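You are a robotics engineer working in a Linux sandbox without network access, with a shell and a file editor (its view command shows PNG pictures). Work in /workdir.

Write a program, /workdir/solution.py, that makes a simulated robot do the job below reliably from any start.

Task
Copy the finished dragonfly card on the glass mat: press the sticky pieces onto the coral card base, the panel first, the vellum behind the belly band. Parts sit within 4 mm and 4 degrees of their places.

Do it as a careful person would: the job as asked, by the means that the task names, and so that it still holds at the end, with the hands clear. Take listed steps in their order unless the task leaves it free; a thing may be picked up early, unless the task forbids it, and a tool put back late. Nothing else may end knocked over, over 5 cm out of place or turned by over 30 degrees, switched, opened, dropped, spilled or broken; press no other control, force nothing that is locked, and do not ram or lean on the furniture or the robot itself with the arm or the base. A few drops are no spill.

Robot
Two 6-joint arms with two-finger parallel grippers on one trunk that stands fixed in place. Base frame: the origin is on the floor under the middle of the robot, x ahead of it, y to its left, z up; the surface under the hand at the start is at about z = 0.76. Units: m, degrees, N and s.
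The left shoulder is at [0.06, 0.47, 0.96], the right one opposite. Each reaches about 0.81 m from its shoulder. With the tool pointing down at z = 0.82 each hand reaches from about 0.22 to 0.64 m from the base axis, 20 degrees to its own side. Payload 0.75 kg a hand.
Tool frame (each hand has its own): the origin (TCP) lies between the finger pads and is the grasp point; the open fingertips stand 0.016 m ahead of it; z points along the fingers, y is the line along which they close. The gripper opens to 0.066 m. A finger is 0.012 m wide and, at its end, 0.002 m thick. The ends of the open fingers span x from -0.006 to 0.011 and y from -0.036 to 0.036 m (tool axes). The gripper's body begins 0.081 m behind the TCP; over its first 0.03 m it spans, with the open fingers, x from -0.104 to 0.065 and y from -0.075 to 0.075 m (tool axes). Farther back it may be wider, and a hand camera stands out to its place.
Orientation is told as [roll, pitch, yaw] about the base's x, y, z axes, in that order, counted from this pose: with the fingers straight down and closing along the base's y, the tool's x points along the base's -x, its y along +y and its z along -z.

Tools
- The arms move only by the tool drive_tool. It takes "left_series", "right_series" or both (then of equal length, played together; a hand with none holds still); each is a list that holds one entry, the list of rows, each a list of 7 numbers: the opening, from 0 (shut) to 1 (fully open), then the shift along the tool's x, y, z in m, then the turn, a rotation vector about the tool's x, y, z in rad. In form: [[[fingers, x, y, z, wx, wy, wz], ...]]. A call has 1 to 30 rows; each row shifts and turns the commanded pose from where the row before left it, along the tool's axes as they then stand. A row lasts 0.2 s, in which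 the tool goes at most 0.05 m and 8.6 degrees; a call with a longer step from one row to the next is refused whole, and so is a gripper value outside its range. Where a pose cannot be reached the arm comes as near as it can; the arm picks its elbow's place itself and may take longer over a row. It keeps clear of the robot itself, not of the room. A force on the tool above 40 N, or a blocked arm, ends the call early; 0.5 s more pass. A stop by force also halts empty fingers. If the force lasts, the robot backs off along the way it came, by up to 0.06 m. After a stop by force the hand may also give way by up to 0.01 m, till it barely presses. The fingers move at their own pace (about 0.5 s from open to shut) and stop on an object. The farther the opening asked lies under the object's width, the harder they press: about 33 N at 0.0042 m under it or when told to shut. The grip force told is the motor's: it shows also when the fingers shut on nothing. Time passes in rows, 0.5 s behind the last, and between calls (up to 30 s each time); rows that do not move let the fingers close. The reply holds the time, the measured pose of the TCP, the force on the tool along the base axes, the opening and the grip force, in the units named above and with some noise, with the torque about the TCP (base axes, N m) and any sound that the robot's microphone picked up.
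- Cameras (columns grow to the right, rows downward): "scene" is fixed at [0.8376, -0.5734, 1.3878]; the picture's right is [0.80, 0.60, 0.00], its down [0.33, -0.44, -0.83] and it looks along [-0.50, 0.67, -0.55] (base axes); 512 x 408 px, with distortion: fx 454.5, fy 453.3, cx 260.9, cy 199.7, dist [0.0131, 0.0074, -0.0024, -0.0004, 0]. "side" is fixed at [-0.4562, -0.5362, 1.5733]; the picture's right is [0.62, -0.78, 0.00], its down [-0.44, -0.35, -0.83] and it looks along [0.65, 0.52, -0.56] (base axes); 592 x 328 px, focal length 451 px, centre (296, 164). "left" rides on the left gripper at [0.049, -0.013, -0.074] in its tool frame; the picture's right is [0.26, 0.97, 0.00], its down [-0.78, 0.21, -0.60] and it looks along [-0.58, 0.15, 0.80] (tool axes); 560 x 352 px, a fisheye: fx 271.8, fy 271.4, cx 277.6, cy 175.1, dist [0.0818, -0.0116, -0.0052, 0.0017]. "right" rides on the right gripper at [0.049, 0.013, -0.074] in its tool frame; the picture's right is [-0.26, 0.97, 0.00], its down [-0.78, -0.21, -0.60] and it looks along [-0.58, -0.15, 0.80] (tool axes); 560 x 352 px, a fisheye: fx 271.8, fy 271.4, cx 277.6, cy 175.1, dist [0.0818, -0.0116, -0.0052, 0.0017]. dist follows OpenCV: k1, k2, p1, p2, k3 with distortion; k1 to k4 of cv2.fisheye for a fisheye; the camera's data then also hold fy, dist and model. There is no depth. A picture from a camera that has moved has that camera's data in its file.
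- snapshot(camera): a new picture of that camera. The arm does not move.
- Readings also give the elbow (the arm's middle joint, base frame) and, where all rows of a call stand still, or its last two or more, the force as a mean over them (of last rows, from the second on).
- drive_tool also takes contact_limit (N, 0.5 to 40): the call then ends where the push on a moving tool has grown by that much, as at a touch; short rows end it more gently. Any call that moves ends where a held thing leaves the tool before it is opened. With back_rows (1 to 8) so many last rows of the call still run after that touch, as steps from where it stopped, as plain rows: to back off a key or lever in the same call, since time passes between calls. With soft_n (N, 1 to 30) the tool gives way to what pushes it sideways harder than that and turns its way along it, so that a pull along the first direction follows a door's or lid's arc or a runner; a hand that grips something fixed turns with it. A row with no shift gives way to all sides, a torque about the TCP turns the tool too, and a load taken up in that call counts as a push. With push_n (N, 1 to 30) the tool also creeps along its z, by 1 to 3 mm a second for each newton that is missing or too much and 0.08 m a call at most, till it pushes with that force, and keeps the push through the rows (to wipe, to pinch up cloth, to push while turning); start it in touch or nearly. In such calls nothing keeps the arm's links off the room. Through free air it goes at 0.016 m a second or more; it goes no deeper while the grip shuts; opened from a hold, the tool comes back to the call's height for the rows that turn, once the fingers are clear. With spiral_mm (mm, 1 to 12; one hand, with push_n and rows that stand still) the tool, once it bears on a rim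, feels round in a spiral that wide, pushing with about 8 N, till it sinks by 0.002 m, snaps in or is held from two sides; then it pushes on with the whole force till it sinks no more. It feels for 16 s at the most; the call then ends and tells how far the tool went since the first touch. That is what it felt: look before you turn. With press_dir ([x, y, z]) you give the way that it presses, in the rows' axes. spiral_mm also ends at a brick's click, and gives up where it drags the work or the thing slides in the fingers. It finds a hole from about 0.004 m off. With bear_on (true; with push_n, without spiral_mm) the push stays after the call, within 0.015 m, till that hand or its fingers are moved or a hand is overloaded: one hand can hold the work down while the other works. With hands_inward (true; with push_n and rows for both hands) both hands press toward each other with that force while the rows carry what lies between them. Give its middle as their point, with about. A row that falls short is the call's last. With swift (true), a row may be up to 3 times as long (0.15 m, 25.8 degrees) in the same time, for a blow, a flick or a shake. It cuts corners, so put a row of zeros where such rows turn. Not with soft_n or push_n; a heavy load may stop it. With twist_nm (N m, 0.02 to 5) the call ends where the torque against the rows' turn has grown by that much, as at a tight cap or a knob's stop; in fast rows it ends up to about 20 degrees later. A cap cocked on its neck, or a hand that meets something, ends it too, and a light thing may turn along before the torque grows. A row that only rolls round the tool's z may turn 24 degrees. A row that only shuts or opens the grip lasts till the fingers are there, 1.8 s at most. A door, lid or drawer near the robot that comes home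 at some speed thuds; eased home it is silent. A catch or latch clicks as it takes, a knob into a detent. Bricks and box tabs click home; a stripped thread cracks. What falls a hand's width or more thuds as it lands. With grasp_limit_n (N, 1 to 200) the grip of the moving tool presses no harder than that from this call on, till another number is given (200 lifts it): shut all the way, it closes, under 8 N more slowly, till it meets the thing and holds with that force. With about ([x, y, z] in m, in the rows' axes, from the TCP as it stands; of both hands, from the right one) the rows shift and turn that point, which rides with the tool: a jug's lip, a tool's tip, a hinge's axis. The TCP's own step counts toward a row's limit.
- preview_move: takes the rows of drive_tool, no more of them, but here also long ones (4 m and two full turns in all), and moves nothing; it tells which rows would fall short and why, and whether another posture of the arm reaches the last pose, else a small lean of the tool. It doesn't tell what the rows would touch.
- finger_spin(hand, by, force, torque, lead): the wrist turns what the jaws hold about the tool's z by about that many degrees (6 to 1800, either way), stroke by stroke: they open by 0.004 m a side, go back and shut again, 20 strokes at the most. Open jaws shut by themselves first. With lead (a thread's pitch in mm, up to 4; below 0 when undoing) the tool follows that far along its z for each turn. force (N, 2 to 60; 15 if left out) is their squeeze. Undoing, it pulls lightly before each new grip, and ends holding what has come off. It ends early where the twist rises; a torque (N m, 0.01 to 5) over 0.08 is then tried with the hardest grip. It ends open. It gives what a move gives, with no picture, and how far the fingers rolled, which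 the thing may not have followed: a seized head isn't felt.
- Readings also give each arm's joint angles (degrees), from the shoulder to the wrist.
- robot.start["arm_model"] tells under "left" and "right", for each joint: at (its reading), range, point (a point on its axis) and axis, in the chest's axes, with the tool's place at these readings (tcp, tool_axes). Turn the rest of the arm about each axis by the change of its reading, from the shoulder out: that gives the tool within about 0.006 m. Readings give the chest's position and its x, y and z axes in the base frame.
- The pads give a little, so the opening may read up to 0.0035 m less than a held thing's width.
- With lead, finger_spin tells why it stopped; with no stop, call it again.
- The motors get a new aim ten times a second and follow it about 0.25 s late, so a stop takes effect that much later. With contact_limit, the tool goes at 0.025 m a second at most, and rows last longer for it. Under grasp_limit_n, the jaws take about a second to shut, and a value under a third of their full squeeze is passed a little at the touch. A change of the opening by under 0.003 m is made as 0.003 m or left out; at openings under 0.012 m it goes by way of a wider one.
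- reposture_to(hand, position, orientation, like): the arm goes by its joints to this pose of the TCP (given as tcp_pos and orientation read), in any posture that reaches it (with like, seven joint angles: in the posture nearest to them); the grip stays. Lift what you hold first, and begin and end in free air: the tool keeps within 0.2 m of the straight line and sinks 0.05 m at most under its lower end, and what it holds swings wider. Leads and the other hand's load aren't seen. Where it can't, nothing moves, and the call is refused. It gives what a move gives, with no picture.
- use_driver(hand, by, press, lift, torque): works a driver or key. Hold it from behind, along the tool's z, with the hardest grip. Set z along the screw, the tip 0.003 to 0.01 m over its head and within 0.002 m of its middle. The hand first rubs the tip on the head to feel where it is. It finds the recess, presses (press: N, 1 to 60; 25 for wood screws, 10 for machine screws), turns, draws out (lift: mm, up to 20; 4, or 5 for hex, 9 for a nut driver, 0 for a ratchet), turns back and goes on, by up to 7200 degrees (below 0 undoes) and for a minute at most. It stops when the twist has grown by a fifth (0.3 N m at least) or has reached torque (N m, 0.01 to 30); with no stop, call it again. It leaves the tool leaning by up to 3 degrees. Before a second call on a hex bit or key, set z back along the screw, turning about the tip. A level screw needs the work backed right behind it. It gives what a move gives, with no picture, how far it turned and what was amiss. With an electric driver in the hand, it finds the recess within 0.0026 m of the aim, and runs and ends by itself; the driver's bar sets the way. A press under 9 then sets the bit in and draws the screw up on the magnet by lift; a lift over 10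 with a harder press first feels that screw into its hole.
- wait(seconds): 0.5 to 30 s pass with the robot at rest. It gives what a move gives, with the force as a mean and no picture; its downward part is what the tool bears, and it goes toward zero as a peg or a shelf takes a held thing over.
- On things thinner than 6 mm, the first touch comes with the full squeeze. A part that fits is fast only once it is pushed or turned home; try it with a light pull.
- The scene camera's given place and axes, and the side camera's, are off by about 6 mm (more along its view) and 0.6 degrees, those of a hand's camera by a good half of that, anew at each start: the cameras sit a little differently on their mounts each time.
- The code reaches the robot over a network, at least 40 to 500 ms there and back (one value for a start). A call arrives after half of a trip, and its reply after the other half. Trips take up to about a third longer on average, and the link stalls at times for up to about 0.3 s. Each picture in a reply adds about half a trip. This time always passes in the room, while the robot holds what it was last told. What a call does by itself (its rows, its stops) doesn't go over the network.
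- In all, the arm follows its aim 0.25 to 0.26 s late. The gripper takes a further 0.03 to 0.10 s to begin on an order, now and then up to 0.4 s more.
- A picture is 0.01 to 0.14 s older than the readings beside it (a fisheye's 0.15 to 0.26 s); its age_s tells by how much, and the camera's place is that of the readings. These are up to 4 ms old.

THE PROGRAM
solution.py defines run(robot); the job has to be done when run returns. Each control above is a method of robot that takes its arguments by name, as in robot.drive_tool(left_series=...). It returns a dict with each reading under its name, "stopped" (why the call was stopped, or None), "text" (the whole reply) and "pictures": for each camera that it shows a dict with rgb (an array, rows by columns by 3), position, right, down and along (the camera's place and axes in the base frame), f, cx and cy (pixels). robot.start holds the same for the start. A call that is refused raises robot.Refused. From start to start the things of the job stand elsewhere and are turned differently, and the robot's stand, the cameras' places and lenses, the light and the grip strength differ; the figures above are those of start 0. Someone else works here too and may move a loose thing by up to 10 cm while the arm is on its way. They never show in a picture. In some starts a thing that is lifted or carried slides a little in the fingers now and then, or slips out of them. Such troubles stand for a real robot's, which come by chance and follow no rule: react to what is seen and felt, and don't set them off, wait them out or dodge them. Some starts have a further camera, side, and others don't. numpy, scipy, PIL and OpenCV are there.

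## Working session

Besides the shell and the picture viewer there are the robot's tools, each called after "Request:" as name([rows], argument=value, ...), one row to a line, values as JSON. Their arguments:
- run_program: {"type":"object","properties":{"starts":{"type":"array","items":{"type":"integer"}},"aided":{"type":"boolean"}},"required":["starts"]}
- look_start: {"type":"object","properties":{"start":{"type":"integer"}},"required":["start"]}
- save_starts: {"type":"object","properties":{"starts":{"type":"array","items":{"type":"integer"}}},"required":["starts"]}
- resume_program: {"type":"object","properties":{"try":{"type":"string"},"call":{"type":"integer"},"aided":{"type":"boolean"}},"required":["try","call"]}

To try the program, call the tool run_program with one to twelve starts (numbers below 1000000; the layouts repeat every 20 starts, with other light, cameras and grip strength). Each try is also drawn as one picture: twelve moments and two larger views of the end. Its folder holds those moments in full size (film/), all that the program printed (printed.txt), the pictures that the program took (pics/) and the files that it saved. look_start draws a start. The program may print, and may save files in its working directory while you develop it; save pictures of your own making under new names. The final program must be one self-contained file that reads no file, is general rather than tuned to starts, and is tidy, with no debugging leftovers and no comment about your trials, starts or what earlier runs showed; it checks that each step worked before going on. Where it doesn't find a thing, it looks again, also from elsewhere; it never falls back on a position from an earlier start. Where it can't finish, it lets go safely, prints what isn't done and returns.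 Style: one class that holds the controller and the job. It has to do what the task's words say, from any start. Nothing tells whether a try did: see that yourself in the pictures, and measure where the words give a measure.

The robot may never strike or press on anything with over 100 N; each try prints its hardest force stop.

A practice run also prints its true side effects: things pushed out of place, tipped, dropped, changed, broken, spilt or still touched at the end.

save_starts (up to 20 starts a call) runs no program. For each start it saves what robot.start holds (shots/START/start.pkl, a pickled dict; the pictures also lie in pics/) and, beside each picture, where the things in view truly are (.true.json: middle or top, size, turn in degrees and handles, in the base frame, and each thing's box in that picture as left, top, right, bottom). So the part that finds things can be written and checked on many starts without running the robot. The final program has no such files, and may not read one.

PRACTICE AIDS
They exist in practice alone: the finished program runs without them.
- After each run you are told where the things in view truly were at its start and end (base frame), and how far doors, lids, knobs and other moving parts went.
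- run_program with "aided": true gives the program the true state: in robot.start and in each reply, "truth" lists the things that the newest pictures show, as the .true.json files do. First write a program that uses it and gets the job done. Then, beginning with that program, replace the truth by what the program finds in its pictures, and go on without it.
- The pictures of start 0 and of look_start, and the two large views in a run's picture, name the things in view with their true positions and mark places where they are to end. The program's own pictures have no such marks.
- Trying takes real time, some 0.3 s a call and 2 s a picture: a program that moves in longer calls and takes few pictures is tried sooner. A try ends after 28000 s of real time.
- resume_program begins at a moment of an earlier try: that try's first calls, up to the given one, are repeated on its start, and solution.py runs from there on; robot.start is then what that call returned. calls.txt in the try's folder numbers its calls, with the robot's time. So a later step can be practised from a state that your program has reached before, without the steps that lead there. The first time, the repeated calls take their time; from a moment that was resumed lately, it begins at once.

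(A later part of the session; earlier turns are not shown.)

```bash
                arm.aim = self.forward(hand, self.aim_for(hand, self.angles(hand), 0))[0]
                arm.slack_doubt[:, 0, 0] += (0.5 * DEG) ** 2
                raise InterruptedError(self.now['stopped'])

    def load_on(self, hand, angles):
        """The shoulder's sag and friction grow with the arm's reach."""
        reach = norm(self.forward(hand, angles)[1][:2, 0])
        return 1 + SHOULDER * (reach - 0.55) / 0.7

    def aim_for(self, hand, angles, way):
        """A joint rests short of its aim by a sag, and by its friction in the way that it went."""
        arm = self.arms[hand]
        aim = angles + (arm.slack[:, 0] + way * arm.slack[:, 1]) * self.load_on(hand, angles)
        return np.clip(aim, arm.limits[:, 0] + DEG, arm.limits[:, 1] - DEG)

    def follow(self, hand, path, free=True):
        """Lead the joints through a list of readings. In free air they are left relaxed, so that they don't creep."""
        start = mark = self.angles(hand)
        aims, way, run = [], np.zeros(6), np.zeros(6)
        for angles in path:
            moves = np.abs(angles - mark) > 0.03 * DEG
            turned = moves & (np.sign(angles - mark) != way)
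            way = np.where(turned, np.sign(angles - mark), way)
            run = np.where(turned, 0, run) + moves * np.abs(angles - mark)
            mark = np.where(moves, angles, mark)
            aims.append(self.aim_for(hand, angles, way))
        aims += [aims[-1]] * 2
        rest = [self.aim_for(hand, path[-1], 0)] * free
        self.command(hand, [self.forward(hand, aim)[0] for aim in aims + rest])
        if free:
            self.learn_slack(hand, aims[-1], self.angles(hand) - start, way, run)

    def learn_slack(self, hand, aimed, moved, way, run):
        arm, angles = self.arms[hand], self.angles(hand)
        drift = 0.04 * DEG + 0.015 * norm(moved[1:3]) + 0.004 * norm(moved)
        for joint, seen in enumerate((aimed - angles) / self.load_on(hand, angles)):
            sticky = arm.slack[joint, 1] > 0
            row = np.array([1, way[joint]])
            doubt = arm.slack_doubt[joint] + np.diag([1, 0.1 * sticky]) * drift ** 2
            if sticky and run[joint] > 0 and moved[joint] * way[joint] < 0.03 * DEG and abs(moved[joint]) < 0.2 * DEG:
                arm.slack[joint] += np.array([way[joint], 0.5]) * np.clip(run[joint], 0.1 * DEG, 0.2 * DEG) / 2
            elif run[joint] > 0 or not sticky:
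                limit = 0.15 * DEG + 0.5 * abs(moved[joint]) if sticky else 2 * DEG
                gain = doubt @ row / (row @ doubt @ row + ((0.08 if sticky else 0.25) * DEG) ** 2)
                arm.slack[joint] += gain * np.clip(seen - row @ arm.slack[joint], -limit, limit)
                doubt = doubt - np.outer(gain, row @ doubt)
            arm.slack[joint, 1] = np.clip(arm.slack[joint, 1], 0.02 * DEG * sticky, 2.5 * DEG)
            arm.slack_doubt[joint] = doubt

    def glide(self, hand, end, pace=30 * MM):
        """Turn each joint evenly, so that the hand goes by about pace a row."""
        start = self.angles(hand)
        count = int(np.abs(end - start).max() * 0.55 / pace) + 2
        self.follow(hand, start + np.outer(eased(count), end - start))

    def trace(self, hand, poses, free=True):
        path = [self.angles(hand)]
        for pose in poses:
            path.append(self.inverse(hand, pose, path[-1]))
        if norm(gap(self.stance(hand, path[-1])[0], poses[-1])[:3]) > 10 * MM:
            raise InterruptedError(f'the {hand} hand cannot reach there')
        self.follow(hand, path[1:], free)

    def line(self, hand, goal, pace=15 * MM):
        start = self.stance(hand)[0]
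        way = gap(start, goal)
        count = int(max(norm(way[:3]), norm(way[3:]) * 0.2) / pace) + 2
        self.trace(hand, [frame(rotation(way[3:] * part) @ start[:3, :3], start[:3, 3] + way[:3] * part)
                          for part in eased(count)])

    def cross(self, hand, goal, pace=20 * MM):
        """Go to a pose by a way that clears all that lies on the table."""
        start = self.stance(hand)[0]
        if start[2, 3] < CROSSING - 3 * MM:
            self.rise(hand, CROSSING - start[2, 3])
        self.line(hand, shift(z=max(0, CROSSING - goal[2, 3])) @ goal, pace)
        if goal[2, 3] < CROSSING - 3 * MM:
            self.line(hand, goal, 6 * MM)

    def settle(self, hand, goal, within=1 * MM):
        goal = self.nearest(hand, goal)
        for _ in range(6):
            miss = gap(self.stance(hand)[0], goal)
            if norm(miss[:3]) < within and norm(miss[3:]) < DEG:
                return
            self.line(hand, goal, 4 * MM)

    def rise(self, hand, height, pace=4 * MM):
        self.glide(hand, self.angles(hand) + SHOULDER * height / self.stance(hand)[1][2, 1], pace)

    def alight(self, hand, goal):
        """Come down on a pose: the other joints are trimmed first, and the shoulder alone does the last bit."""
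        stalls = 0
        for step in range(10):
            angles, end = self.angles(hand), self.inverse(hand, goal)
            end[3:] = np.where(np.abs(end - angles)[3:] < 0.7 * DEG, angles[3:], end[3:])
            pose, jacobian = self.stance(hand, end)
            end[:3] += np.linalg.solve(jacobian[:3, :3], gap(pose, goal)[:3])
            height = (angles - end)[1] * jacobian[2, 1]
            astray = np.abs(end - angles) * np.maximum(norm(jacobian[:3], axis=0), 0.1) > 0.6 * MM
            astray &= (SHOULDER == 0) & (step < 5) & (height > 2 * MM)
            if height < 0.5 * MM or stalls == 2:
                return
            left = min(height, 5 * MM) if astray.any() else 0.35 * height * (height > 2 * MM)
            end = np.where(astray | (SHOULDER == 1), end + SHOULDER * left / jacobian[2, 1], angles)
            self.glide(hand, end, 3 * MM)
            stalls += left == 0 and (self.angles(hand) - angles)[1] < 0.03 * DEG

    @contextmanager
    def bearing_down(self, hand, force):
        """Bend each joint's spring by its share of a downward force at the fingertips, and ease off afterwards."""
        angles, jacobian = self.angles(hand), self.stance(hand)[1]
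        bend = -force * jacobian[2] / STIFFNESS - SHOULDER * 2 * MM / jacobian[2, 1]
        self.follow(hand, angles + np.outer([0.1, 0.3, 0.6, 1], bend), free=False)
        yield
        self.follow(hand, angles + np.outer([1, 0.6, 0.3, 0], bend), free=False)
        self.rise(hand, 12 * MM)

    def set_grip(self, hand, opening, force=200):
        arm = self.arms[hand]
        arm.grip = float(np.clip(opening / FULL_OPENING, 0, 1))
        self.command(hand, [arm.aim], grasp_limit_n=force)
        return self.now[hand + '_gripper_width']

    def open_wide(self, hand):
        if self.arms[hand].grip < 1:
            self.set_grip(hand, FULL_OPENING)

    def reposture(self, hand, goal):
        """Go to a pose by the robot's own move, after which its commanded pose is known exactly."""
        tool = goal @ shift(*-TIP)
        orientation = Rotation.from_matrix(tool[:3, :3] * [-1, 1, -1]).as_euler('xyz', degrees=True)
        like = np.insert(np.degrees(self.inverse(hand, goal)), 2, 0)
        self.now = self.robot.reposture_to(hand=hand, position=tool[:3, 3].tolist(),
                                           orientation=orientation.tolist(), like=like.tolist())
        self.arms[hand].aim = goal

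    # ---------------------------------------------------------------- what is known of hands and things

    def add_unknown(self, name, doubt):
        self.slots[name] = slice(len(self.doubt), len(self.doubt) + 6)
        self.doubt = np.pad(self.doubt, (0, 6))
        self.loosen(name, doubt)

    def loosen(self, name, doubt):
        slot = self.slots[name]
        self.doubt[slot, slot] += np.diag(np.square(doubt))

    def add_thing(self, name, outline, colour, thickness=0, place=(0, 0, 0), spots=(), seat=(0, 0), grip=(0, 0, 0),
                  width=0, depth=0, droop=0):
        if isinstance(outline, str):
            corners = np.array([pair.split(',') for pair in outline.split()], float) * MM / 10
        else:
            corners = np.array([(1, 1), (-1, 1), (-1, -1), (1, -1)]) * outline * MM / 2
        ring = np.vstack([corners, corners[:1]])
        along = np.r_[0, np.cumsum(norm(np.diff(ring, axis=0), axis=1))]
        marks = np.linspace(0, along[-1], 150, endpoint=False) + along[-1] / 300
        before, points, after = (np.column_stack([np.interp(marks + lead, along, ring[:, 0]),
                                                  np.interp(marks + lead, along, ring[:, 1]), 0 * marks])
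                                 for lead in (-0.6 * MM, 0, 0.6 * MM))
        smooth = norm(after - before, axis=1) > 1.1 * MM
        tangents = unit(after - before)[smooth]
        self.things[name] = SimpleNamespace(
            name=name, corners=corners, colour=np.float32(colour), points=points[smooth], tangents=tangents,
            normals=np.cross(tangents, [0, 0, 1]), thickness=thickness * MM, place=shift(*np.array(place) * MM),
            spots=[shift(x * MM, y * MM) for x, y in spots],
            seat=shift(seat[0] * MM, seat[1] * MM, POST + thickness * MM),
            grip=shift(grip[0] * MM, grip[1] * MM) @ turn(z=grip[2] * DEG), width=width * MM, depth=depth * MM,
            droop=droop * MM, lean=30 * DEG, pose=np.eye(4), holder=None, seated=True)
        self.add_unknown(name, np.zeros(6))

    def put(self, name, pose, doubt, holder=None):
        """Start afresh on a thing's pose, which counts from its holder's hand or from the base."""
        slot = self.slots[name]
        self.doubt[slot, :] = self.doubt[:, slot] = 0
        self.loosen(name, doubt)
        self.things[name].pose, self.things[name].holder = pose, holder

    def where(self, name):
        thing = self.things[name]
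        return self.stance(thing.holder)[0] @ thing.pose if thing.holder else thing.pose

    def place_of(self, name):
        return self.where('card') @ self.things[name].place

    def in_place(self, name, within):
        """Whether a part lies within so many millimetres and degrees of its place."""
        miss = step_of(inv(self.place_of(name)) @ self.where(name))
        return norm(miss[:2]) < within * MM and abs(miss[5]) < within * DEG

    def correct(self, change):
        for hand, arm in self.arms.items():
            arm.offsets = arm.offsets + change[self.slots[hand, 'joints']]
            arm.mount = arm.mount @ pose_of(change[self.slots[hand, 'camera']])
        for name, thing in self.things.items():
            thing.pose = thing.pose @ pose_of(change[self.slots[name]])

    # ---------------------------------------------------------------- seeing

    def snap(self, hand):
        return self.make_view(hand, self.robot.snapshot(camera=hand)['pictures'][hand])

    def make_view(self, hand, picture):
        """A picture with the arms' readings, a mask of what the fingers leave clear, and its shadows lifted."""
        view = SimpleNamespace(hand=hand, lens=picture, rgb=picture['rgb'].astype(np.float32),
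                               angles={h: self.angles(h) for h in HANDS}, opening=self.now[hand + '_gripper_width'])
        hidden = np.zeros(view.rgb.shape[:2], np.uint8)
        corners = np.array(FINGER_SHADOW) * MM + [0, view.opening / 2, 0]
        ring = np.linspace(corners, np.roll(corners, -1, axis=0), 8, axis=1).reshape(-1, 3)
        for side in ([1, 1, 1], [1, -1, 1]):
            pixels = self.project(view, carry(inv(self.arms[hand].mount), ring * side))
            cv2.fillPoly(hidden, [np.int32(pixels + 0.5)], 1)
        view.clear = np.float32(1 - cv2.dilate(hidden, np.ones((5, 5))))
        light, share = (cv2.GaussianBlur(image, (0, 0), 8) for image in (view.rgb.max(axis=2) * view.clear, view.clear))
        view.even = view.rgb * (150 / (light / (share + 1e-3) + 12))[..., None]
        self.loosen((hand, 'joints'), np.array([0.03, 0.03, 0.03, 0.1, 0.1, 0.1]) * DEG)
        return view

    def without(self, view, *names):
        """The same view, with what these things cover left out."""
        clear = view.clear.copy()
        for thing in (self.things[name] for name in names):
            pixels = self.project(view, carry(inv(self.camera(view)) @ self.seen_at(view, thing), thing.points))
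            cv2.fillPoly(clear, [np.int32(pixels + 0.5)], 0)
        return SimpleNamespace(**{**vars(view), 'clear': clear})

    def camera(self, view):
        return self.stance(view.hand, view.angles[view.hand])[0] @ self.arms[view.hand].mount

    def seen_at(self, view, thing):
        return self.stance(thing.holder, view.angles[thing.holder])[0] @ thing.pose if thing.holder else thing.pose

    @staticmethod
    def project(view, points):
        """Pixels of points that are given in the fisheye camera's frame."""
        lens = view.lens
        radius = norm(points[..., :2], axis=-1) + 1e-12
        angle = np.minimum(np.arctan2(radius, points[..., 2]), 1.3)
        scale = angle * np.polyval([*lens['dist'][::-1], 1], angle ** 2) / radius
        return points[..., :2] * scale[..., None] * [lens['f'], lens['fy']] + [lens['cx'], lens['cy']]

    @staticmethod
    def sample(image, pixels):
        pixels = pixels.astype(np.float32)
        return cv2.remap(image, pixels[..., 0], pixels[..., 1], cv2.INTER_LINEAR)

    def find_edges(self, view, thing, reach):
        """Across each point of the outline, the steepest fall in the thing's colour within reach."""
        pose = inv(self.camera(view)) @ self.seen_at(view, thing)
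        pixels, ahead, outward = (self.project(view, carry(pose, thing.points + 1e-4 * lead))
                                  for lead in (0, thing.tangents, thing.normals))
        ahead = unit(ahead - pixels)
        across = ahead[:, ::-1] * [-1, 1]
        across *= np.sign(np.sum(across * (outward - pixels), axis=1, keepdims=True))
        offsets = np.arange(-reach - 1.5, reach + 1.6, 0.5)
        probes = pixels[:, None] + offsets[:, None] * across[:, None]
        image = view.even @ thing.colour
        profile = sum(self.sample(image, probes + side * ahead[:, None]) for side in (-1, 0, 1)) / 3
        free = self.sample(view.clear, probes) > 0.99
        fall = np.where(free[:, :-4] & free[:, 4:], profile[:, :-4] - profile[:, 4:], np.nan)
        offsets = offsets[2:-2]
        best = np.nan_to_num(fall * np.exp(-0.5 * (offsets / (reach + 1)) ** 2))[:, 1:-1].argmax(axis=1) + 1
        before, peak, after = (fall[np.arange(len(best)), best + i] for i in (-1, 0, 1))
        bulge = 2 * peak - before - after
        found = (peak > 4) & (bulge > 1e-3) & (np.abs(before - after) < 2 * bulge)
        if found.any():
            found &= peak > 0.25 * np.median(peak[found])
        miss = offsets[best][found] + 0.25 * (after - before)[found] / bulge[found]
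        return SimpleNamespace(thing=thing, found=found, across=across[found], miss=miss,
                               pixels=pixels[found] + miss[:, None] * across[found],
                               in_view=np.isfinite(fall[:, len(offsets) // 2]))

    def edge_equations(self, view, edges):
        """How far the found edges lie from the expected ones, and how that hangs on each unknown."""
        camera, pose = self.camera(view), self.seen_at(view, edges.thing)
        points = carry(pose, edges.thing.points[edges.found])
        miss, *nudged = (np.sum((edges.pixels - self.project(view, carry(inv(camera), points + nudge)))
                                * edges.across, axis=1) for nudge in np.vstack([np.zeros(3), 1e-5 * np.eye(3)]))
        slope = (miss - np.array(nudged)).T / 1e-5

        def about(origin, axes):
            return np.hstack([slope @ axes, np.cross(points - origin[:3, 3], slope) @ axes])

        rows = np.zeros((len(points), len(self.doubt)))
        rows[:, self.slots[edges.thing.name]] += about(pose, pose[:3, :3])
        rows[:, self.slots[view.hand, 'camera']] -= about(camera, camera[:3, :3])
        for hand, sign in ((view.hand, -1), (edges.thing.holder, 1)):
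            if hand:
                tool, jacobian = self.stance(hand, view.angles[hand])
                rows[:, self.slots[hand, 'joints']] += sign * about(tool, np.eye(3)) @ jacobian
        return rows, miss

    def support(self, view, thing):
        """The share of the visible outline that the picture bears out, along the worse of the thing's two axes."""
        edges = self.find_edges(view, thing, 2)
        hits = np.zeros(len(thing.points))
        hits[edges.found] = np.abs(edges.miss) < 0.9
        weights = thing.normals[:, :2] ** 2
        seen = np.maximum(edges.in_view @ weights, np.maximum(0.2 * weights.sum(axis=0), 6))
        return np.min(hits @ weights / seen)

    def fit(self, view, thing, reach=6, share=0.55):
        """Fit hands and things to one outline (an iterated Kalman step); undone if the outline isn't there."""
        arms = [(arm, arm.offsets, arm.mount) for arm in self.arms.values()]
        poses = [(other, other.pose) for other in self.things.values()]
        total = np.zeros(len(self.doubt))
        for span in [r for r in (20, 13, 9, 6, 4, 3, 2, 2) if r <= reach]:
            edges = self.find_edges(view, thing, span)
            for _ in range(3):
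                rows, miss = self.edge_equations(view, edges)
                pull = self.doubt @ (rows.T / (1 + (miss / (0.3 * span)) ** 2) / 0.8 ** 2)
                system = np.eye(len(total)) + pull @ rows
                change = np.linalg.solve(system, pull @ (miss + rows @ total)) - total
                self.correct(change)
                total += change
        if self.support(view, thing) >= share:
            self.doubt = np.linalg.solve(system, self.doubt)
            self.doubt = (self.doubt + self.doubt.T) / 2
            return True
        for arm, offsets, mount in arms:
            arm.offsets, arm.mount = offsets, mount
        for other, pose in poses:
            other.pose = pose
        return False

    def search(self, view, thing, plane, span, swing):
        """Slide and turn the outline over a plane; the pose at which the picture's edges suit it best."""
        radius = norm(thing.corners, axis=1).max()
        grain = np.clip(radius / 45, 0.6 * MM, 2 * MM)
        size = int(radius / grain) + 2
        xs, ys = (np.arange(-n, n + 1) * grain for n in (np.array(span) / grain).astype(int) + size)
        grid = carry(plane, np.stack([*np.meshgrid(xs, ys), np.zeros((len(ys), len(xs)))], axis=-1))
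        pixels = self.project(view, carry(inv(self.camera(view)), grid))
        # The card is told from the panel, which is much like it, by the teal platform round it.
        image = np.minimum(view.even @ [1, -0.85, 0], 0) if thing.name == 'card' else view.even @ thing.colour
        image = cv2.GaussianBlur(self.sample(np.float32(image), pixels), (0, 0), 1.2)
        clear = np.uint8(self.sample(view.clear, pixels) > 0.99)
        slope = np.dstack(np.gradient(image)[::-1]) * cv2.erode(clear, np.ones((5, 5)))[..., None]
        slope /= norm(slope, axis=2, keepdims=True) + 3
        best = (-1, plane)
        for yaw in np.linspace(-swing, swing, 2 * int(swing * radius / grain / 2.5) + 3):
            cells = np.round(carry(turn(z=yaw), thing.points) / grain).astype(int) + size
            stencil = np.zeros((2 * size + 1, 2 * size + 1, 2), np.float32)
            np.add.at(stencil, (cells[:, 1], cells[:, 0]), -carry(turn(z=yaw), thing.normals)[:, :2] / len(cells))
            _, score, _, (column, row) = cv2.minMaxLoc(cv2.matchTemplate(np.float32(slope), stencil, cv2.TM_CCORR))
            if score > best[0]:
                best = (score, plane @ shift(xs[column + size], ys[row + size]) @ turn(z=yaw))
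        return best[1]

    def discover(self, view, name, plane, span, swing, doubt, reach=6):
        """Search a plane for a thing and fit it there; what was known of it stays if it isn't found."""
        thing = self.things[name]
        known = thing.pose, self.doubt.copy()
        pose = self.search(view, thing, plane, span, swing)
        self.put(name, inv(self.stance(thing.holder)[0]) @ pose if thing.holder else pose, doubt, thing.holder)
        if self.fit(view, thing, reach, 0.65):
            return True
        thing.pose, self.doubt = known
        return False

    def align_camera(self, view):
        """Find how the hand's camera sits by the outline of the hand's own fingers."""
        arm, points, tangents, normals = self.arms[view.hand], [], [], []
        for side in ([1, 1, 1], [1, -1, 1]):
            for start, end in np.array(FINGER_EDGES) * MM:
                line = np.linspace(start, end, int(norm(end - start) / (2.2 * MM)) + 4)
                points.append((line + [0, view.opening / 2, 0]) * side)
                tangents.append(np.tile(unit(end - start), (len(line), 1)) * side)
                normals.append(unit(line - np.array(FINGER_MIDDLE) * MM) * side)
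        fingers = SimpleNamespace(name='fingers', colour=np.float32([-1, 0, 0]), points=np.vstack(points),
                                  tangents=np.vstack(tangents), normals=np.vstack(normals),
                                  pose=np.eye(4), holder=view.hand)
        bare = SimpleNamespace(**{**vars(view), 'even': view.rgb, 'clear': np.ones_like(view.clear)})
        if arm.aligned:
            self.fit(bare, fingers, 3)
            return
        image = cv2.GaussianBlur(np.log(view.rgb.max(axis=2) + 10), (0, 0), 1.5)
        steps = np.arange(-10, 10.1, 1) * MM
        shifts = np.stack(np.meshgrid(steps, steps, steps[::2]), axis=-1).reshape(-1, 1, 3)
        inside, outside = (self.sample(image, self.project(view, carry(inv(arm.mount), fingers.points + lead) - shifts))
                           for lead in (-1.5 * MM * fingers.normals, 1.5 * MM * fingers.normals))
        mount, arm.mount = arm.mount, arm.mount @ shift(*shifts[np.tanh(2 * (outside - inside)).sum(axis=1).argmax(), 0])
        arm.aligned = self.fit(bare, fingers, 9)
        if not arm.aligned:
            arm.mount = mount

    # ---------------------------------------------------------------- finding things

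    def held(self):
        return [name for name, thing in self.things.items() if thing.holder]

    def lookouts(self, hand, y):
        """Views from above, beginning at this place across the table, each with the spot that it looks at."""
        side = 1 if hand == 'left' else -1
        for x, aside in ((0.39, 0), (0.39, 0.1), (0.39, -0.1), (0.45, 0.03), (0.33, -0.03), (0.39, 0.2), (0.39, -0.2)):
            spot = x, side * np.clip(side * y + aside, -0.12, 0.5)
            self.cross(hand, level(spot[0], spot[1] + side * 0.03, LOOKOUT) @ leaning(hand))
            view = self.snap(hand)
            if self.arms[hand].grip == 1:
                self.align_camera(view)
                view = self.make_view(hand, view.lens)
            if self.arms[hand].aligned:
                yield self.without(view, *self.held()), spot

    def survey(self, hand, name, y, height, *apart):
        """Find one of the big flat things anew."""
        for view, spot in self.lookouts(hand, y):
            if self.discover(self.without(view, *apart), name, level(*spot, height), (0.18, 0.12), 35 * DEG,
                             spread(10, 0.1, 0.05, 3), 13):
                return
        raise RuntimeError(f'the {name} is not to be seen')

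    def find_card(self):
        self.survey('right', 'card', self.where('card')[1, 3], CARD_TOP)

    def find_board(self):
        self.survey('right', 'board', self.where('card')[1, 3] - 0.24, BOARD_TOP)

    def see_card(self, view):
        """The card has a little play on its platform, so it is fitted anew in each view of it."""
        self.loosen('card', spread(0.7, 0, 0, 0.2))
        return self.fit(self.without(view, *self.held()), self.things['card'], 6)

    def see(self, view, name):
        """Fit a part that lies where it is expected, or near by."""
        thing = self.things[name]
        self.loosen(name, spread(1.5, 0.3, 0.3, 1.5))
        return (self.fit(view, thing, 6, 0.7)
                or self.discover(view, name, thing.pose, (0.03, 0.03), 40 * DEG, spread(2, 1.5, 2, 3)))

    def look_at(self, name):
        """Look at a topper from close by, and at the card too if it lies there."""
        thing = self.things[name]
        self.cross('right', shift(z=35 * MM) @ levelled(thing.pose) @ turn(z=step_of(thing.grip)[5] / 2) @ leaning('right'))
        self.open_wide('right')
        view = self.snap('right')
        if norm(gap(self.where('card'), thing.pose)[:2]) < 0.1 and not self.see_card(view):
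            on_card = inv(self.where('card')) @ thing.pose
            self.find_card()
            self.put(name, self.where('card') @ on_card, spread(2, 1, 1, 2))
            raise InterruptedError('the card was not where it had been')
        return self.see(view, name)

    def look_at_seat(self, name):
        self.put(name, self.where('board') @ self.things[name].seat, spread(1.5, 0.3, 0.1, 1.5))
        return self.look_at(name)

    def find_topper(self, name):
        """Look where it was last, then on its post wherever the board now stands, then all over the table."""
        thing = self.things[name]
        if self.look_at_seat(name) if thing.seated else self.look_at(name):
            return
        last = thing.pose
        self.find_board()
        thing.seated = self.look_at_seat(name)
        if thing.seated:
            return
        for view, spot in self.lookouts('right', last[1, 3]):
            for height in (CARD_TOP + PANEL_THICKNESS, (TABLE + BOARD_TOP) / 2):
                if self.discover(view, name, level(*spot, height + thing.thickness), (0.12, 0.14), np.pi,
                                 spread(3, 4, 3, 4)) and self.look_at(name):
                    return
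        raise RuntimeError(f'the {name} is not to be seen')

    # ---------------------------------------------------------------- the panel

    @staticmethod
    def under_edge(panel, raised, pitch, opening, depth, hinge=PANEL_WIDTH):
        """The left hand with its lower finger under the panel's left edge, which is raised about a hinge line."""
        edge = panel @ shift(x=hinge * (1 - np.cos(raised)) - PANEL_WIDTH / 2, z=hinge * np.sin(raised) - PANEL_THICKNESS)
        return edge @ turn(z=-90 * DEG) @ turn(x=-90 * DEG - pitch) @ shift(-PAD_MIDDLE, -opening / 2, depth)

    @staticmethod
    def tipped(panel, raised, hinge=PANEL_WIDTH):
        line = shift(x=hinge - PANEL_WIDTH / 2, z=-PANEL_THICKNESS)
        return panel @ line @ turn(y=raised) @ inv(line)

    def see_panel(self, reach):
        if not self.fit(self.snap('left'), self.things['panel'], reach):
            raise InterruptedError('the panel was not where it had been')
        return self.where('panel')

    def pick_panel(self):
        """Slip a finger under the edge that juts out from its board, tip the panel up and pinch it."""
        opening, depth, hinge = 24 * MM, 10 * MM, PANEL_WIDTH - PANEL_OVERHANG
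        self.open_wide('left')
        self.survey('left', 'panel', self.where('card')[1, 3] + 0.21, PANEL_TOP, 'card')
        self.line('left', self.where('panel') @ shift(0.05, 0, 0.12) @ leaning('left'))
        panel = self.see_panel(9)
        self.glide('left', self.inverse('left', shift(0, 0.02, 0.07) @ self.under_edge(panel, 0, 40 * DEG, opening, depth)))
        panel = self.see_panel(9)
        self.set_grip('left', opening)
        self.line('left', self.under_edge(panel, 0, PANEL_TILT, opening - 10 * MM, -12 * MM))
        panel = self.see_panel(6)
        self.settle('left', self.under_edge(panel, 0, PANEL_TILT, opening - 6 * MM, -8 * MM))
        self.settle('left', self.under_edge(panel, 0, PANEL_TILT, opening - 4 * MM, depth))
        self.trace('left', [self.under_edge(panel, part * 18 * DEG, PANEL_TILT, opening, depth, hinge) for part in eased(9)])
        self.pinch_panel(self.under_edge(panel, PANEL_TILT, PANEL_TILT, PANEL_THICKNESS, depth, hinge),
                         self.tipped(panel, PANEL_TILT, hinge), 30 * MM)

    def pinch_panel(self, pinch, panel, height):
        if self.set_grip('left', 0, 5) < 1 * MM:
            raise InterruptedError('the fingers missed the panel')
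        self.put('panel', inv(pinch) @ panel, spread(3, 0.5, 1, 2), 'left')
        self.line('left', shift(z=height) @ pinch, 6 * MM)
        self.set_grip('left', 0, 15)

    def watch_panel(self):
        """See card and panel with the right hand's camera, which waits beside the card."""
        view = self.snap('right')
        if not self.see_card(self.without(view, 'panel')):
            self.find_card()
            raise InterruptedError('the card was not where it had been')
        self.loosen('panel', spread(1, 0.2, 0.3, 1))
        if not (self.fit(view, self.things['panel'], 9 if self.held() else 4)
                or self.discover(view, 'panel', self.where('panel'), (0.03, 0.03), 25 * DEG, spread(3, 1, 2, 3))):
            raise InterruptedError('the panel was not seen over the card')

    def lay_panel(self, within):
        """Set its right edge on the card and let it down on the lower finger; take it up again if it sits amiss."""
        panel, opening, pitch = self.things['panel'], 20 * MM, 50 * DEG
        panel.colour = np.float32([0.3, -1, 0])

        def over_card(height):
            return shift(z=height) @ self.tipped(self.place_of('panel'), PANEL_TILT) @ inv(panel.pose)

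        self.line('right', self.where('card') @ shift(0.09, 0, 0.14) @ leaning('right', 52 * DEG))
        self.line('left', over_card(max(8 * MM, self.stance('left')[0][2, 3] - over_card(0)[2, 3])))
        self.line('left', over_card(8 * MM))
        for _ in range(2):
            self.watch_panel()
            self.settle('left', over_card(5 * MM))
        self.alight('left', over_card(0))
        finger = carry(inv(panel.pose), np.array([PAD_MIDDLE, 0, 0]))
        flat, depth = self.place_of('panel') @ shift(y=finger[1]), finger[0] + PANEL_WIDTH / 2
        low = np.arcsin((depth * np.sin(pitch) + 2 * MM) / PANEL_WIDTH)
        way = [self.under_edge(flat, PANEL_TILT + (low - PANEL_TILT) * part, PANEL_TILT + (pitch - PANEL_TILT) * part,
                               opening, depth) for part in np.r_[0, eased(16)]]
        self.set_grip('left', opening)
        self.put('panel', self.tipped(self.place_of('panel'), low), spread(2, 0.5, 0.4, 2))
        self.trace('left', way)
        self.watch_panel()
        if not self.in_place('panel', within):
            miss = levelled(self.where('panel')) @ inv(levelled(self.tipped(self.place_of('panel'), low)))
            self.trace('left', way[::-1])
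            self.pinch_panel(self.under_edge(flat, PANEL_TILT, PANEL_TILT, PANEL_THICKNESS, depth),
                             miss @ self.tipped(self.place_of('panel'), PANEL_TILT), 8 * MM)
            return
        self.set_grip('right', 0, GRIP_FORCE)
        self.touch(levelled(self.where('panel') @ shift(x=52 * MM)), 35 * DEG)
        with self.bearing_down('right', 2):
            self.line('left', shift(y=depth + 6 * MM) @ self.stance('left')[0], 2 * MM)
        self.put('panel', self.place_of('panel'), spread(2, 0.1, 0.05, 2))
        self.line('left', shift(0, 0.02, 0.08) @ self.stance('left')[0])
        self.park('left')

    def attach_panel(self, within):
        panel = self.things['panel']
        if panel.seated:
            if not panel.holder:
                self.pick_panel()
            self.lay_panel(within - 0.5)
            panel.seated = bool(panel.holder)
            return False
        self.look_at('panel')
        self.press('panel')
        return self.look_at('panel') and self.in_place('panel', 4)

    # ---------------------------------------------------------------- the toppers

    def pick(self, name):
        """Take a topper by two edges, leaning the hand so that it also suits the topper's place."""
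        thing = self.things[name]

        def grip_at(pose, lean, depth=0.0):
            return levelled(pose) @ thing.grip @ shift(z=-depth) @ leaning('right', lean)

        def strain(lean):
            goals = [grip_at(pose, lean) for pose in (thing.pose, self.place_of(name))]
            return sum(norm(gap(self.nearest('right', goal), goal)[3:]) for goal in goals) + abs(lean - 30 * DEG) / 10

        lean = min(np.radians([22, 26, 30, 33, 36]), key=strain)
        depth = thing.depth if thing.seated else thing.thickness + 0.5 * MM
        self.set_grip('right', thing.width + (18 if thing.seated else 10) * MM)
        self.line('right', grip_at(thing.pose, lean, -12 * MM), 8 * MM)
        if not self.fit(self.snap('right'), thing):
            raise InterruptedError(f'the {name} was not where it had been')
        self.alight('right', grip_at(thing.pose, lean, depth))
        if abs(self.set_grip('right', 0, GRIP_FORCE) - thing.width) > 2.5 * MM:
            raise InterruptedError(f'the fingers missed the {name}')
        # The jaws centre and square what they take, so only the rest of the hand's miss is kept.
        miss = step_of(inv(levelled(thing.pose) @ thing.grip) @ self.stance('right')[0] @ inv(leaning('right', lean)))
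        thing.taken_at = self.stance('right')[0]
        self.put(name, inv(thing.grip @ pose_of(miss * [1, 0, 1, 1, 1, 0]) @ leaning('right', lean)),
                 spread(1, 0.5, 1.5, 1.5), 'right')
        self.line('right', shift(z=22 * MM + thing.droop + thing.depth / 2) @ thing.taken_at, 3 * MM)
        thing.seated = False

    def release_pose(self, name):
        """The hand over a held topper's place, with topper and fingertips just clear of the card."""
        thing, place = self.things[name], self.place_of(name)
        pose = self.nearest('right', place @ inv(thing.pose))
        pose = shift(*gap(pose @ thing.pose, place)[:2]) @ pose
        tips = carry(pose, np.outer([-1, 1], [0, thing.width / 2 + 5 * MM, 0]))
        lowest = min(tips[:, 2].min() - 0.7 * MM, carry(pose @ thing.pose, thing.points)[:, 2].min() - thing.thickness)
        return shift(z=place[2, 3] - thing.thickness + 0.8 * MM - lowest) @ pose

    def lay(self, name):
        thing = self.things[name]
        for height, pace in ((22 * MM + thing.droop, 12 * MM), (9 * MM, 3 * MM)):
            self.line('right', shift(z=height) @ self.release_pose(name), pace)
            view = self.snap('right')
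            if not self.see_card(view):
                self.find_card()
                raise InterruptedError('the card was not where it had been')
            if not thing.droop:
                self.loosen(name, spread(1, 0.3, 1, 1))
                self.fit(view, thing, 6)
        self.alight('right', self.release_pose(name))
        self.let_go(name)

    def let_go(self, name):
        thing = self.things[name]
        pose = levelled(self.where(name))
        self.put(name, shift(z=self.place_of(name)[2, 3] - pose[2, 3]) @ pose, spread(1.5, 0.5, 1, 1.5))
        self.set_grip('right', thing.width + 8 * MM, GRIP_FORCE)
        self.rise('right', 15 * MM)

    def touch(self, spot, lean=30 * DEG):
        goal = spot @ leaning('right', lean)
        if self.stance('right')[0][2, 3] < goal[2, 3] + 6 * MM:
            self.rise('right', 10 * MM)
        self.line('right', shift(z=12 * MM) @ goal)
        self.alight('right', shift(z=1 * MM) @ goal)

    def press(self, name):
        """Press with the shut fingertips, which must come to bear at the height of the part's top."""
        self.set_grip('right', 0, GRIP_FORCE)
        for spot in self.things[name].spots:
            spot = levelled(self.where(name) @ spot)
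            self.touch(spot)
            with self.bearing_down('right', PRESS_FORCE):
                self.now = self.robot.wait(seconds=1.5)
                sunk = spot[2, 3] - self.stance('right')[0][2, 3]
            if sunk > 3.5 * MM:
                raise InterruptedError(f'the fingertips did not bear on the {name}')

    def attach_topper(self, name, within):
        """Do the next thing that this topper needs; true once it is pressed on and seen in its place."""
        if not self.things[name].holder:
            self.find_topper(name)
            if self.in_place(name, within):
                self.press(name)
                return self.look_at(name) and self.in_place(name, max(within, 3))
            self.pick(name)
        self.lay(name)
        return False

    # ---------------------------------------------------------------- the job

    def park(self, hand):
        y = self.where('card')[1, 3] + (0.28 if hand == 'left' else -0.2)
        self.line(hand, shift(z=0.04) @ self.stance(hand)[0])
        self.glide(hand, self.inverse(hand, level(0.38, y, LOOKOUT + 0.03) @ leaning(hand)))

    def recover(self):
        """After a step that went wrong: note what has left the fingers, and draw empty hands back."""
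        for name in self.held():
            thing = self.things[name]
            if self.now[thing.holder + '_gripper_width'] < max(thing.width - 3 * MM, 0.5 * MM):
                pose = levelled(self.where(name))
                self.put(name, shift(z=CARD_TOP + thing.thickness - pose[2, 3]) @ pose, spread(3, 5, 2, 3))
        if 'right' not in [self.things[name].holder for name in self.held()]:
            self.set_grip('right', self.now['right_gripper_width'] + 8 * MM, GRIP_FORCE)
            self.rise('right', 25 * MM)

    def attach(self, name):
        for attempt in range(TRIES):
            within = min(2 + 0.3 * max(0, attempt - 1), 3.5)
            try:
                if self.attach_panel(within) if name == 'panel' else self.attach_topper(name, within):
                    return
            except InterruptedError as trouble:
                print(f'Working on the {name}: {trouble}.')
                self.recover()
        raise RuntimeError(f'the {name} could not be brought to its place')

    def work(self):
        to_do = list(PARTS)
        try:
            self.reposture('left', level(0.38, 0.3, LOOKOUT + 0.03) @ leaning('left'))
            self.reposture('right', level(0.38, -0.1, LOOKOUT) @ leaning('right'))
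            self.find_card()
            while to_do:
                if to_do[0] == 'vellum':
                    self.find_board()
                self.attach(to_do[0])
                to_do.pop(0)
        except (RuntimeError, InterruptedError, self.robot.Refused) as trouble:
            print(f'Stopped: {trouble}. Not done: {", ".join(to_do)}.')
        else:
            print('The card is finished.')
        self.park('right')


def run(robot):
    CardMaker(robot).work()
EOF
cat > spy.py <<'EOF'


# ======== development wrapper ========
import pickle, copy, traceback, glob, sys
np.set_printoptions(precision=2, suppress=True, linewidth=200)
TN={'card':'coral card base','board':'topper board','panel':'embossed coral panel','vellum':'vellum strip','band':'pearled belly band','label':'sentiment label','butterfly':'die-cut butterfly','small dragonfly':'small dragonfly','large dragonfly':'large dragonfly'}
def show(T): return np.r_[T[:3,3]*1e3,Rotation.from_matrix(T[:3,:3]).as_euler('xyz',degrees=True)]
def mmdeg(g): return np.r_[g[:3]/MM,g[3:]/DEG]
def fmt(v,p=1): return '['+' '.join(f'{x:.{p}f}' for x in v)+']'
def overlay(m,view,things,k=1.5):
    im=cv2.resize(view.lens['rgb'],None,fx=k,fy=k,interpolation=cv2.INTER_CUBIC)
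    for t in things:
        t=m.things[t] if isinstance(t,str) else t
        for u in m.project(view,carry(inv(m.camera(view))@m.seen_at(view,t),t.points)):
            cv2.circle(im,tuple(int(round(v*k+(k-1)/2)) for v in u),1,(0,255,0),-1)
    return im
def state(m): return dict(arms=copy.deepcopy({h:{k:v for k,v in vars(a).items() if k in('aim','grip','slack','slack_doubt','offsets','mount','aligned')} for h,a in m.arms.items()}),
    things=copy.deepcopy({n:{k:v for k,v in vars(t).items() if k not in('points','tangents','normals','corners','spots','seat','grip','place','name','width','depth','droop','thickness')} for n,t in m.things.items()}),doubt=m.doubt.astype(np.float64))
class Spy:
    def __init__(s,robot): s.r=robot; s.start=robot.start; s.Refused=robot.Refused; s.log=[('start',{},robot.start,None)]; s.m=None; s.truth={}; s.notes=[]; s.note(robot.start)
    def note(s,r):
        for t in r.get('truth') or []:
            o=s.truth.get(t['name']); s.truth[t['name']]=t
            if o and t['name'] in('topper board','card platform','panel board') and norm(np.subtract(o['centre'],t['centre']))>.004: s.say('TRUTH MOVED',t['name'],o['centre'],o['yaw'],t['centre'],t['yaw'],loud=True)
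    def say(s,*a,loud=False):
        line=f'{len(s.log)-1} '+' '.join(str(x) for x in a); s.notes.append(line)
        if loud: print(line)
    def tr(s,n):
        t=s.truth.get(TN[n]); return t and f"T{t['centre']} {t['yaw']} t{t['tilt']}"
    def __getattr__(s,n):
        def call(**kw):
            r=getattr(s.r,n)(**kw)
            st=state(s.m) if s.m else None
            if st and n!='snapshot' and len(s.log)%1: st['doubt']=None
            s.log.append((n,kw,r,st)); s.note(r)
            if r.get('stopped'): s.say('STOPPED',r['stopped'])
            return r
        return call
    def dump(s):
        pickle.dump(s.log,open('log.pkl','wb')); open('notes.txt','w').write('\n'.join(s.notes)+'\n')
class Dev(CardMaker):
    keep=True
    def say(m,*a,**k): m.robot.say(*a,**k)
    def support(m,view,thing):
        m.last=super().support(view,thing); m.shot=overlay(m,view,[thing]) if m.keep else None; m.lastpose=m.seen_at(view,thing); return m.last
    def fit(m,view,thing,*a,**k):
        before=m.seen_at(view,thing); ok=super().fit(view,thing,*a,**k); n=thing.name
        m.say('  fit',view.hand[0],n,'ok' if ok else 'FAIL','%.2f'%m.last,fmt(show(m.lastpose)),'d',fmt(mmdeg(step_of(inv(before)@m.lastpose))),m.robot.tr(n) if n in TN else '')
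        if m.keep: cv2.imwrite('o%03d_%s%s.jpg'%(len(m.robot.log)-1,n[:5].strip(),'' if ok else '_FAIL'),m.shot[...,::-1])
        return ok
    def alight(m,h,goal):
        i=len(m.robot.log); super().alight(h,goal); m.say('  alight',len(m.robot.log)-i,fmt(mmdeg(gap(goal,m.stance(h)[0]))))
    def in_place(m,n,within):
        ok=super().in_place(n,within); m.say(' in_place',n,ok,fmt(mmdeg(step_of(inv(m.place_of(n))@m.where(n))))); return ok
    def set_grip(m,h,o,*a,**k):
        w=super().set_grip(h,o,*a,**k); m.say('  grip',h[0],'%.1f'%(o/MM),'->',w,m.now[h+'_grasp_force']); return w
    @contextmanager
    def bearing_down(m,h,F):
        T=m.stance(h)[0]
        with super().bearing_down(h,F):
            yield
            m.say('  bear',F,fmt(mmdeg(gap(T,m.stance(h)[0]))),'z %.1f'%((m.stance(h)[0][2,3]-m.where('card')[2,3])/MM),m.now.get(h+'_mean force'))
    def recover(m):
        m.say('RECOVER',sys.exc_info()[1]); super().recover()
for _n in ('attach','pick','lay','press','find_topper','survey','pick_panel','lay_panel','park'):
    def _w(n):
        def f(m,*a,**k): m.say(n,*[x for x in a if isinstance(x,str)],'t=%.0f'%m.now['time_s']); return getattr(CardMaker,n)(m,*a,**k)
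        return f
    if hasattr(CardMaker,_n): setattr(Dev,_n,_w(_n))
def load(run):
    d=glob.glob(f'/workdir/runs/{run}*')[0]; L=pickle.load(open(d+'/log.pkl','rb'))
    spy=Spy(SimpleNamespace(start=L[0][2],Refused=KeyError)); m=Dev(spy); m.keep=False; spy.m=m; return L,m
def restore(m,L,i,j=None):
    m.now=[r for n,k,r,s in L[:i+1] if 'left_tcp_pos' in r][-1]; st=copy.deepcopy(L[i if j is None else j][3])
    for h,a in m.arms.items(): vars(a).update(st['arms'][h])
    for n,t in st['things'].items(): vars(m.things[n]).update(t)
    m.doubt=st['doubt']
    if L[i][0]=='snapshot' and L[i][1]['camera'] in HANDS:
        h=L[i][1]['camera']; return m.make_view(h,L[i][2]['pictures'][h])
def snaps(L): return [i for i,l in enumerate(L) if l[0]=='snapshot']
def resume(robot,run,i):
    L,m=load(run); spy=Spy(robot); spy.m=m; m.robot=spy; m.keep=True; restore(m,L,i+1 if i+1<len(L) else i); spy.log=L[:i+1]
    for h,a in m.arms.items(): a.aim,a.grip=L[i][3]['arms'][h]['aim'],L[i][3]['arms'][h]['grip']
    for l in L[:i+1]: spy.note(l[2])
    if 'left_tcp_pos' in robot.start: m.now=robot.start
    else: m.now=[r for n,k,r,s in L[:i+1] if 'left_tcp_pos' in r][-1]
    return spy,m
def run(robot):
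    spy=Spy(robot); m=Dev(spy); spy.m=m
    try: m.work()
    finally: spy.dump(); print(len(spy.log),'calls',m.now['time_s'],'s')
EOF
cat job.py spy.py > solution.py && cat > t30.py <<'EOF'
exec(open('job.py').read()); exec(open('spy.py').read())
import pickle,time
from lay import LAY
s=pickle.load(open('shots/0/start.pkl','rb')); m=CardMaker(SimpleNamespace(start=s))
T=level(.38,-.1,.96)@leaning('right'); print(Rotation.from_matrix(T[:3,:3]*[-1,1,-1]).as_euler('xyz',degrees=True))
T=level(.38,.3,.96)@leaning('left'); print(Rotation.from_matrix(T[:3,:3]*[-1,1,-1]).as_euler('xyz',degrees=True))
t=time.time(); print(np.degrees(m.inverse('left',T)),time.time()-t)
for cx,cy in ((.385,.1),(.435,.05),(.385,-.1),(.435,.1),(.385,.16)):
    C=level(cx,cy,.778); print('card',cx,cy)
    for n,t in m.things.items():
        if n not in PARTS: continue
        out=[]
        for sp in t.spots:
            G=C@t.place@sp@leaning('right'); q=m.inverse('right',G); P=m.stance('right',q)[0]; out.append('%.0f/%.1f'%(np.degrees(np.arccos(-P[2,2])),norm(gap(P,G)[:3])/MM))
        o2=[]
        if n!='panel':
            for lean in (22,26,30,33,36):
                G=C@t.place@t.grip@leaning('right',lean*DEG); o2.append(fmt(mmdeg(gap(m.nearest('right',G),G))[3:],0))
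        print('  ',n,out,*o2)
EOF
python3 t30.py
```

```text
[  0.  30. -90.]
[ 0. 30. 90.]
[ 11.24  -2.   114.49  32.78  65.1   87.71] 0.004637241363525391
card 0.385 0.1
   panel ['30/0.0', '33/0.1', '30/0.0']
   vellum ['30/0.0', '30/0.0', '30/0.0', '30/0.0', '30/0.0'] [-0 -0 -0] [-0 -0 0] [-0 -0 -0] [0 0 0] [-0 0 0]
   band ['30/0.0', '30/0.0', '30/0.0'] [0 0 0] [-0 0 -0] [0 0 0] [-0 0 -0] [0 0 0]
   large dragonfly ['30/0.0'] [-5 -3 -0] [-4 -3 -0] [-2 -2 -0] [-2 -2 -0] [-1 -1 -0]
   label ['30/0.0'] [0 0 -0] [0 0 0] [-0 0 -0] [0 0 0] [-0 0 0]
   small dragonfly ['30/0.0'] [0 0 -0] [0 0 0] [0 -0 -0] [0 0 0] [0 0 0]
   butterfly ['40/0.2'] [-15 2 -1] [-12 -0 -1] [-9 -2 -1] [-7 -2 -0] [-6 -2 -0]
card 0.435 0.05
   panel ['30/0.0', '32/0.0', '30/0.0']
   vellum ['30/0.0', '30/0.0', '30/0.0', '30/0.0', '30/0.0'] [0 0 0] [-0 0 0] [-0 -0 -0] [0 0 0] [0 0 0]
   band ['30/0.0', '30/0.0', '30/0.0'] [0 0 0] [-0 0 -0] [0 0 0] [-0 0 -0] [0 0 0]
   large dragonfly ['30/0.0'] [-0 -0 -0] [0 0 0] [0 0 0] [0 0 0] [-0 0 -0]
   label ['30/0.0'] [0 0 -0] [-0 0 0] [-0 0 -0] [0 0 0] [0 0 0]
   small dragonfly ['30/0.0'] [0 0 -0] [0 0 0] [0 0 0] [0 0 0] [0 0 -0]
   butterfly ['37/0.1'] [-7 6 0] [-4 3 0] [-1 1 0] [-0 0 -0] [-0 0 -0]
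card 0.385 -0.1
   panel ['30/0.0', '30/0.0', '30/0.0']
   vellum ['30/0.0', '30/0.0', '30/0.0', '30/0.0', '30/0.0'] [-0 0 0] [0 0 0] [0 0 0] [-0 -0 0] [0 0 0]
   band ['30/0.0', '30/0.0', '30/0.0'] [-0 0 -0] [-0 0 -0] [0 -0 0] [0 0 0] [-0 0 0]
   large dragonfly ['30/0.0'] [0 0 0] [0 0 0] [0 -0 -0] [1 -2 -0] [-0 -4 -0]
   label ['30/0.0'] [-0 0 0] [-0 0 -0] [0 0 0] [-0 0 0] [0 -0 0]
   small dragonfly ['30/0.0'] [0 0 -0] [0 0 0] [-0 -0 -0] [-0 0 0] [0 -0 0]
   butterfly ['30/0.0'] [0 0 0] [0 0 0] [0 -0 -0] [-0 0 -0] [0 -1 -0]
card 0.435 0.1
   panel ['32/0.0', '43/0.3', '30/0.0']
   vellum ['30/0.0', '30/0.0', '36/0.1', '30/0.0', '30/0.0'] [-0 0 -0] [0 0 0] [-0 0 -0] [0 0 0] [-0 0 -0]
   band ['30/0.0', '34/0.1', '30/0.0'] [0 0 0] [-0 0 -0] [0 0 0] [-0 0 -0] [0 0 0]
   large dragonfly ['35/0.1'] [-6 3 0] [-2 1 0] [-0 0 -0] [-0 -0 -0] [-0 0 -0]
   label ['33/0.0'] [-7 7 0] [-5 5 0] [-3 3 0] [-2 2 0] [-1 1 0]
   small dragonfly ['30/0.0'] [-6 6 0] [-5 5 0] [-4 5 0] [-3 4 0] [-3 4 0]
   butterfly ['53/0.9'] [-22 16 0] [-19 14 0] [-15 12 0] [-13 10 0] [-11 8 0]
card 0.385 0.16
   panel ['38/0.1', '52/0.8', '30/0.0']
   vellum ['31/0.0', '39/0.1', '49/0.5', '30/0.0', '30/0.0'] [-3 2 0] [0 0 -0] [0 0 0] [-0 0 -0] [0 0 0]
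   band ['31/0.0', '44/0.3', '30/0.0'] [-7 4 0] [-4 2 0] [-1 1 0] [0 0 0] [-0 0 -0]
   large dragonfly ['44/0.3'] [-19 3 -0] [-16 1 -0] [-12 -1 -0] [-9 -2 -0] [-7 -3 -0]
   label ['37/0.1'] [-11 9 0] [-9 8 0] [-7 6 0] [-5 5 0] [-4 4 0]
   small dragonfly ['31/0.0'] [-10 9 0] [-9 8 0] [-8 7 0] [-7 7 0] [-6 7 0]
   butterfly ['54/18.1'] [-29 13 -1] [-26 11 -1] [-22 8 -1] [-20 7 -1] [-17 5 -1]
```

Request:
run_program(starts=[0], aided=true)

```text
start 0: the program ran to its end; ended at 133 s after 58 calls; force stops 0; side effects: dc panel is still touched; picture: runs/033_start0/film.png
truly, at the start (base frame, m): embossed coral panel middle [0.377, 0.284, 0.799], turned -90.0 degrees; vellum strip middle [0.296, -0.127, 0.782], turned -95.0 degrees; pearled belly band middle [0.351, -0.132, 0.783], turned -95.0 degrees; sentiment label middle [0.401, -0.192, 0.783], turned -95.0 degrees; die-cut butterfly middle [0.312, -0.227, 0.784], turned -95.0 degrees; small dragonfly middle [0.45, -0.194, 0.784], turned -95.0 degrees; large dragonfly middle [0.432, -0.088, 0.784], turned -95.0 degrees; topper board middle [0.371, -0.134, 0.771], turned -95.0 degrees; coral card base middle [0.385, 0.1, 0.777], turned -90.0 degrees; card platform middle [0.385, 0.1, 0.769], turned -90.0 degrees; yellow blending tool middle [0.56, -0.255, 0.796], turned -90.0 degrees; pink dye pad lid middle [0.586, -0.105, 0.778], turned -67.0 degrees; pink dye ink pad middle [0.586, -0.105, 0.773], turned -67.0 degrees; coral dye pad lid middle [0.602, -0.143, 0.778], turned -67.0 degrees; panel board middle [0.377, 0.284, 0.779], turned -90.0 degrees; coral dye ink pad middle [0.602, -0.143, 0.773], turned -67.0 degrees
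truly, at the end (base frame, m): embossed coral panel middle [0.387, 0.088, 0.823], turned -87.0 degrees; vellum strip middle [0.296, -0.127, 0.782], turned -95.0 degrees; pearled belly band middle [0.351, -0.132, 0.783], turned -95.0 degrees; sentiment label middle [0.401, -0.192, 0.783], turned -95.0 degrees; die-cut butterfly middle [0.312, -0.227, 0.784], turned -95.0 degrees; small dragonfly middle [0.45, -0.194, 0.784], turned -95.0 degrees; large dragonfly middle [0.432, -0.088, 0.784], turned -95.0 degrees; coral card base middle [0.385, 0.1, 0.777], turned -90.0 degrees; card platform middle [0.385, 0.1, 0.769], turned -90.0 degrees; panel board middle [0.377, 0.284, 0.779], turned -90.0 degrees; topper board middle [0.371, -0.134, 0.771], turned -95.0 degrees; orange card flap middle [0.634, 0.026, 0.768], turned to -0.0 degrees (shut 0.0, open 178.0); pink dye pad lid middle [0.586, -0.105, 0.778], turned -67.0 degrees; pink dye ink pad middle [0.586, -0.105, 0.773], turned -67.0 degrees; yellow blending tool middle [0.56, -0.255, 0.796], turned -90.0 degrees; coral dye pad lid middle [0.602, -0.143, 0.778], turned -67.0 degrees
truly, parts that move: leaf folder flap turns from 0 (shut) to 178 (open) degrees: -0 at the start, -0 to -0 on the way, -0 at the end; orange card flap turns from 0 (shut) to 178 (open) degrees: -0 at the start, -0 to -0 on the way, -0 at the end; dragonfly greeting card front turns from 0 (shut) to 178 (open) degrees: -0 at the start, -0 to -0 on the way, -0 at the end
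Working on the panel: the card was not where it had been.
Stopped: the card is not to be seen. Not done: panel, vellum, band, large dragonfly, label, small dragonfly, butterfly.
59 calls 132.4 s
```

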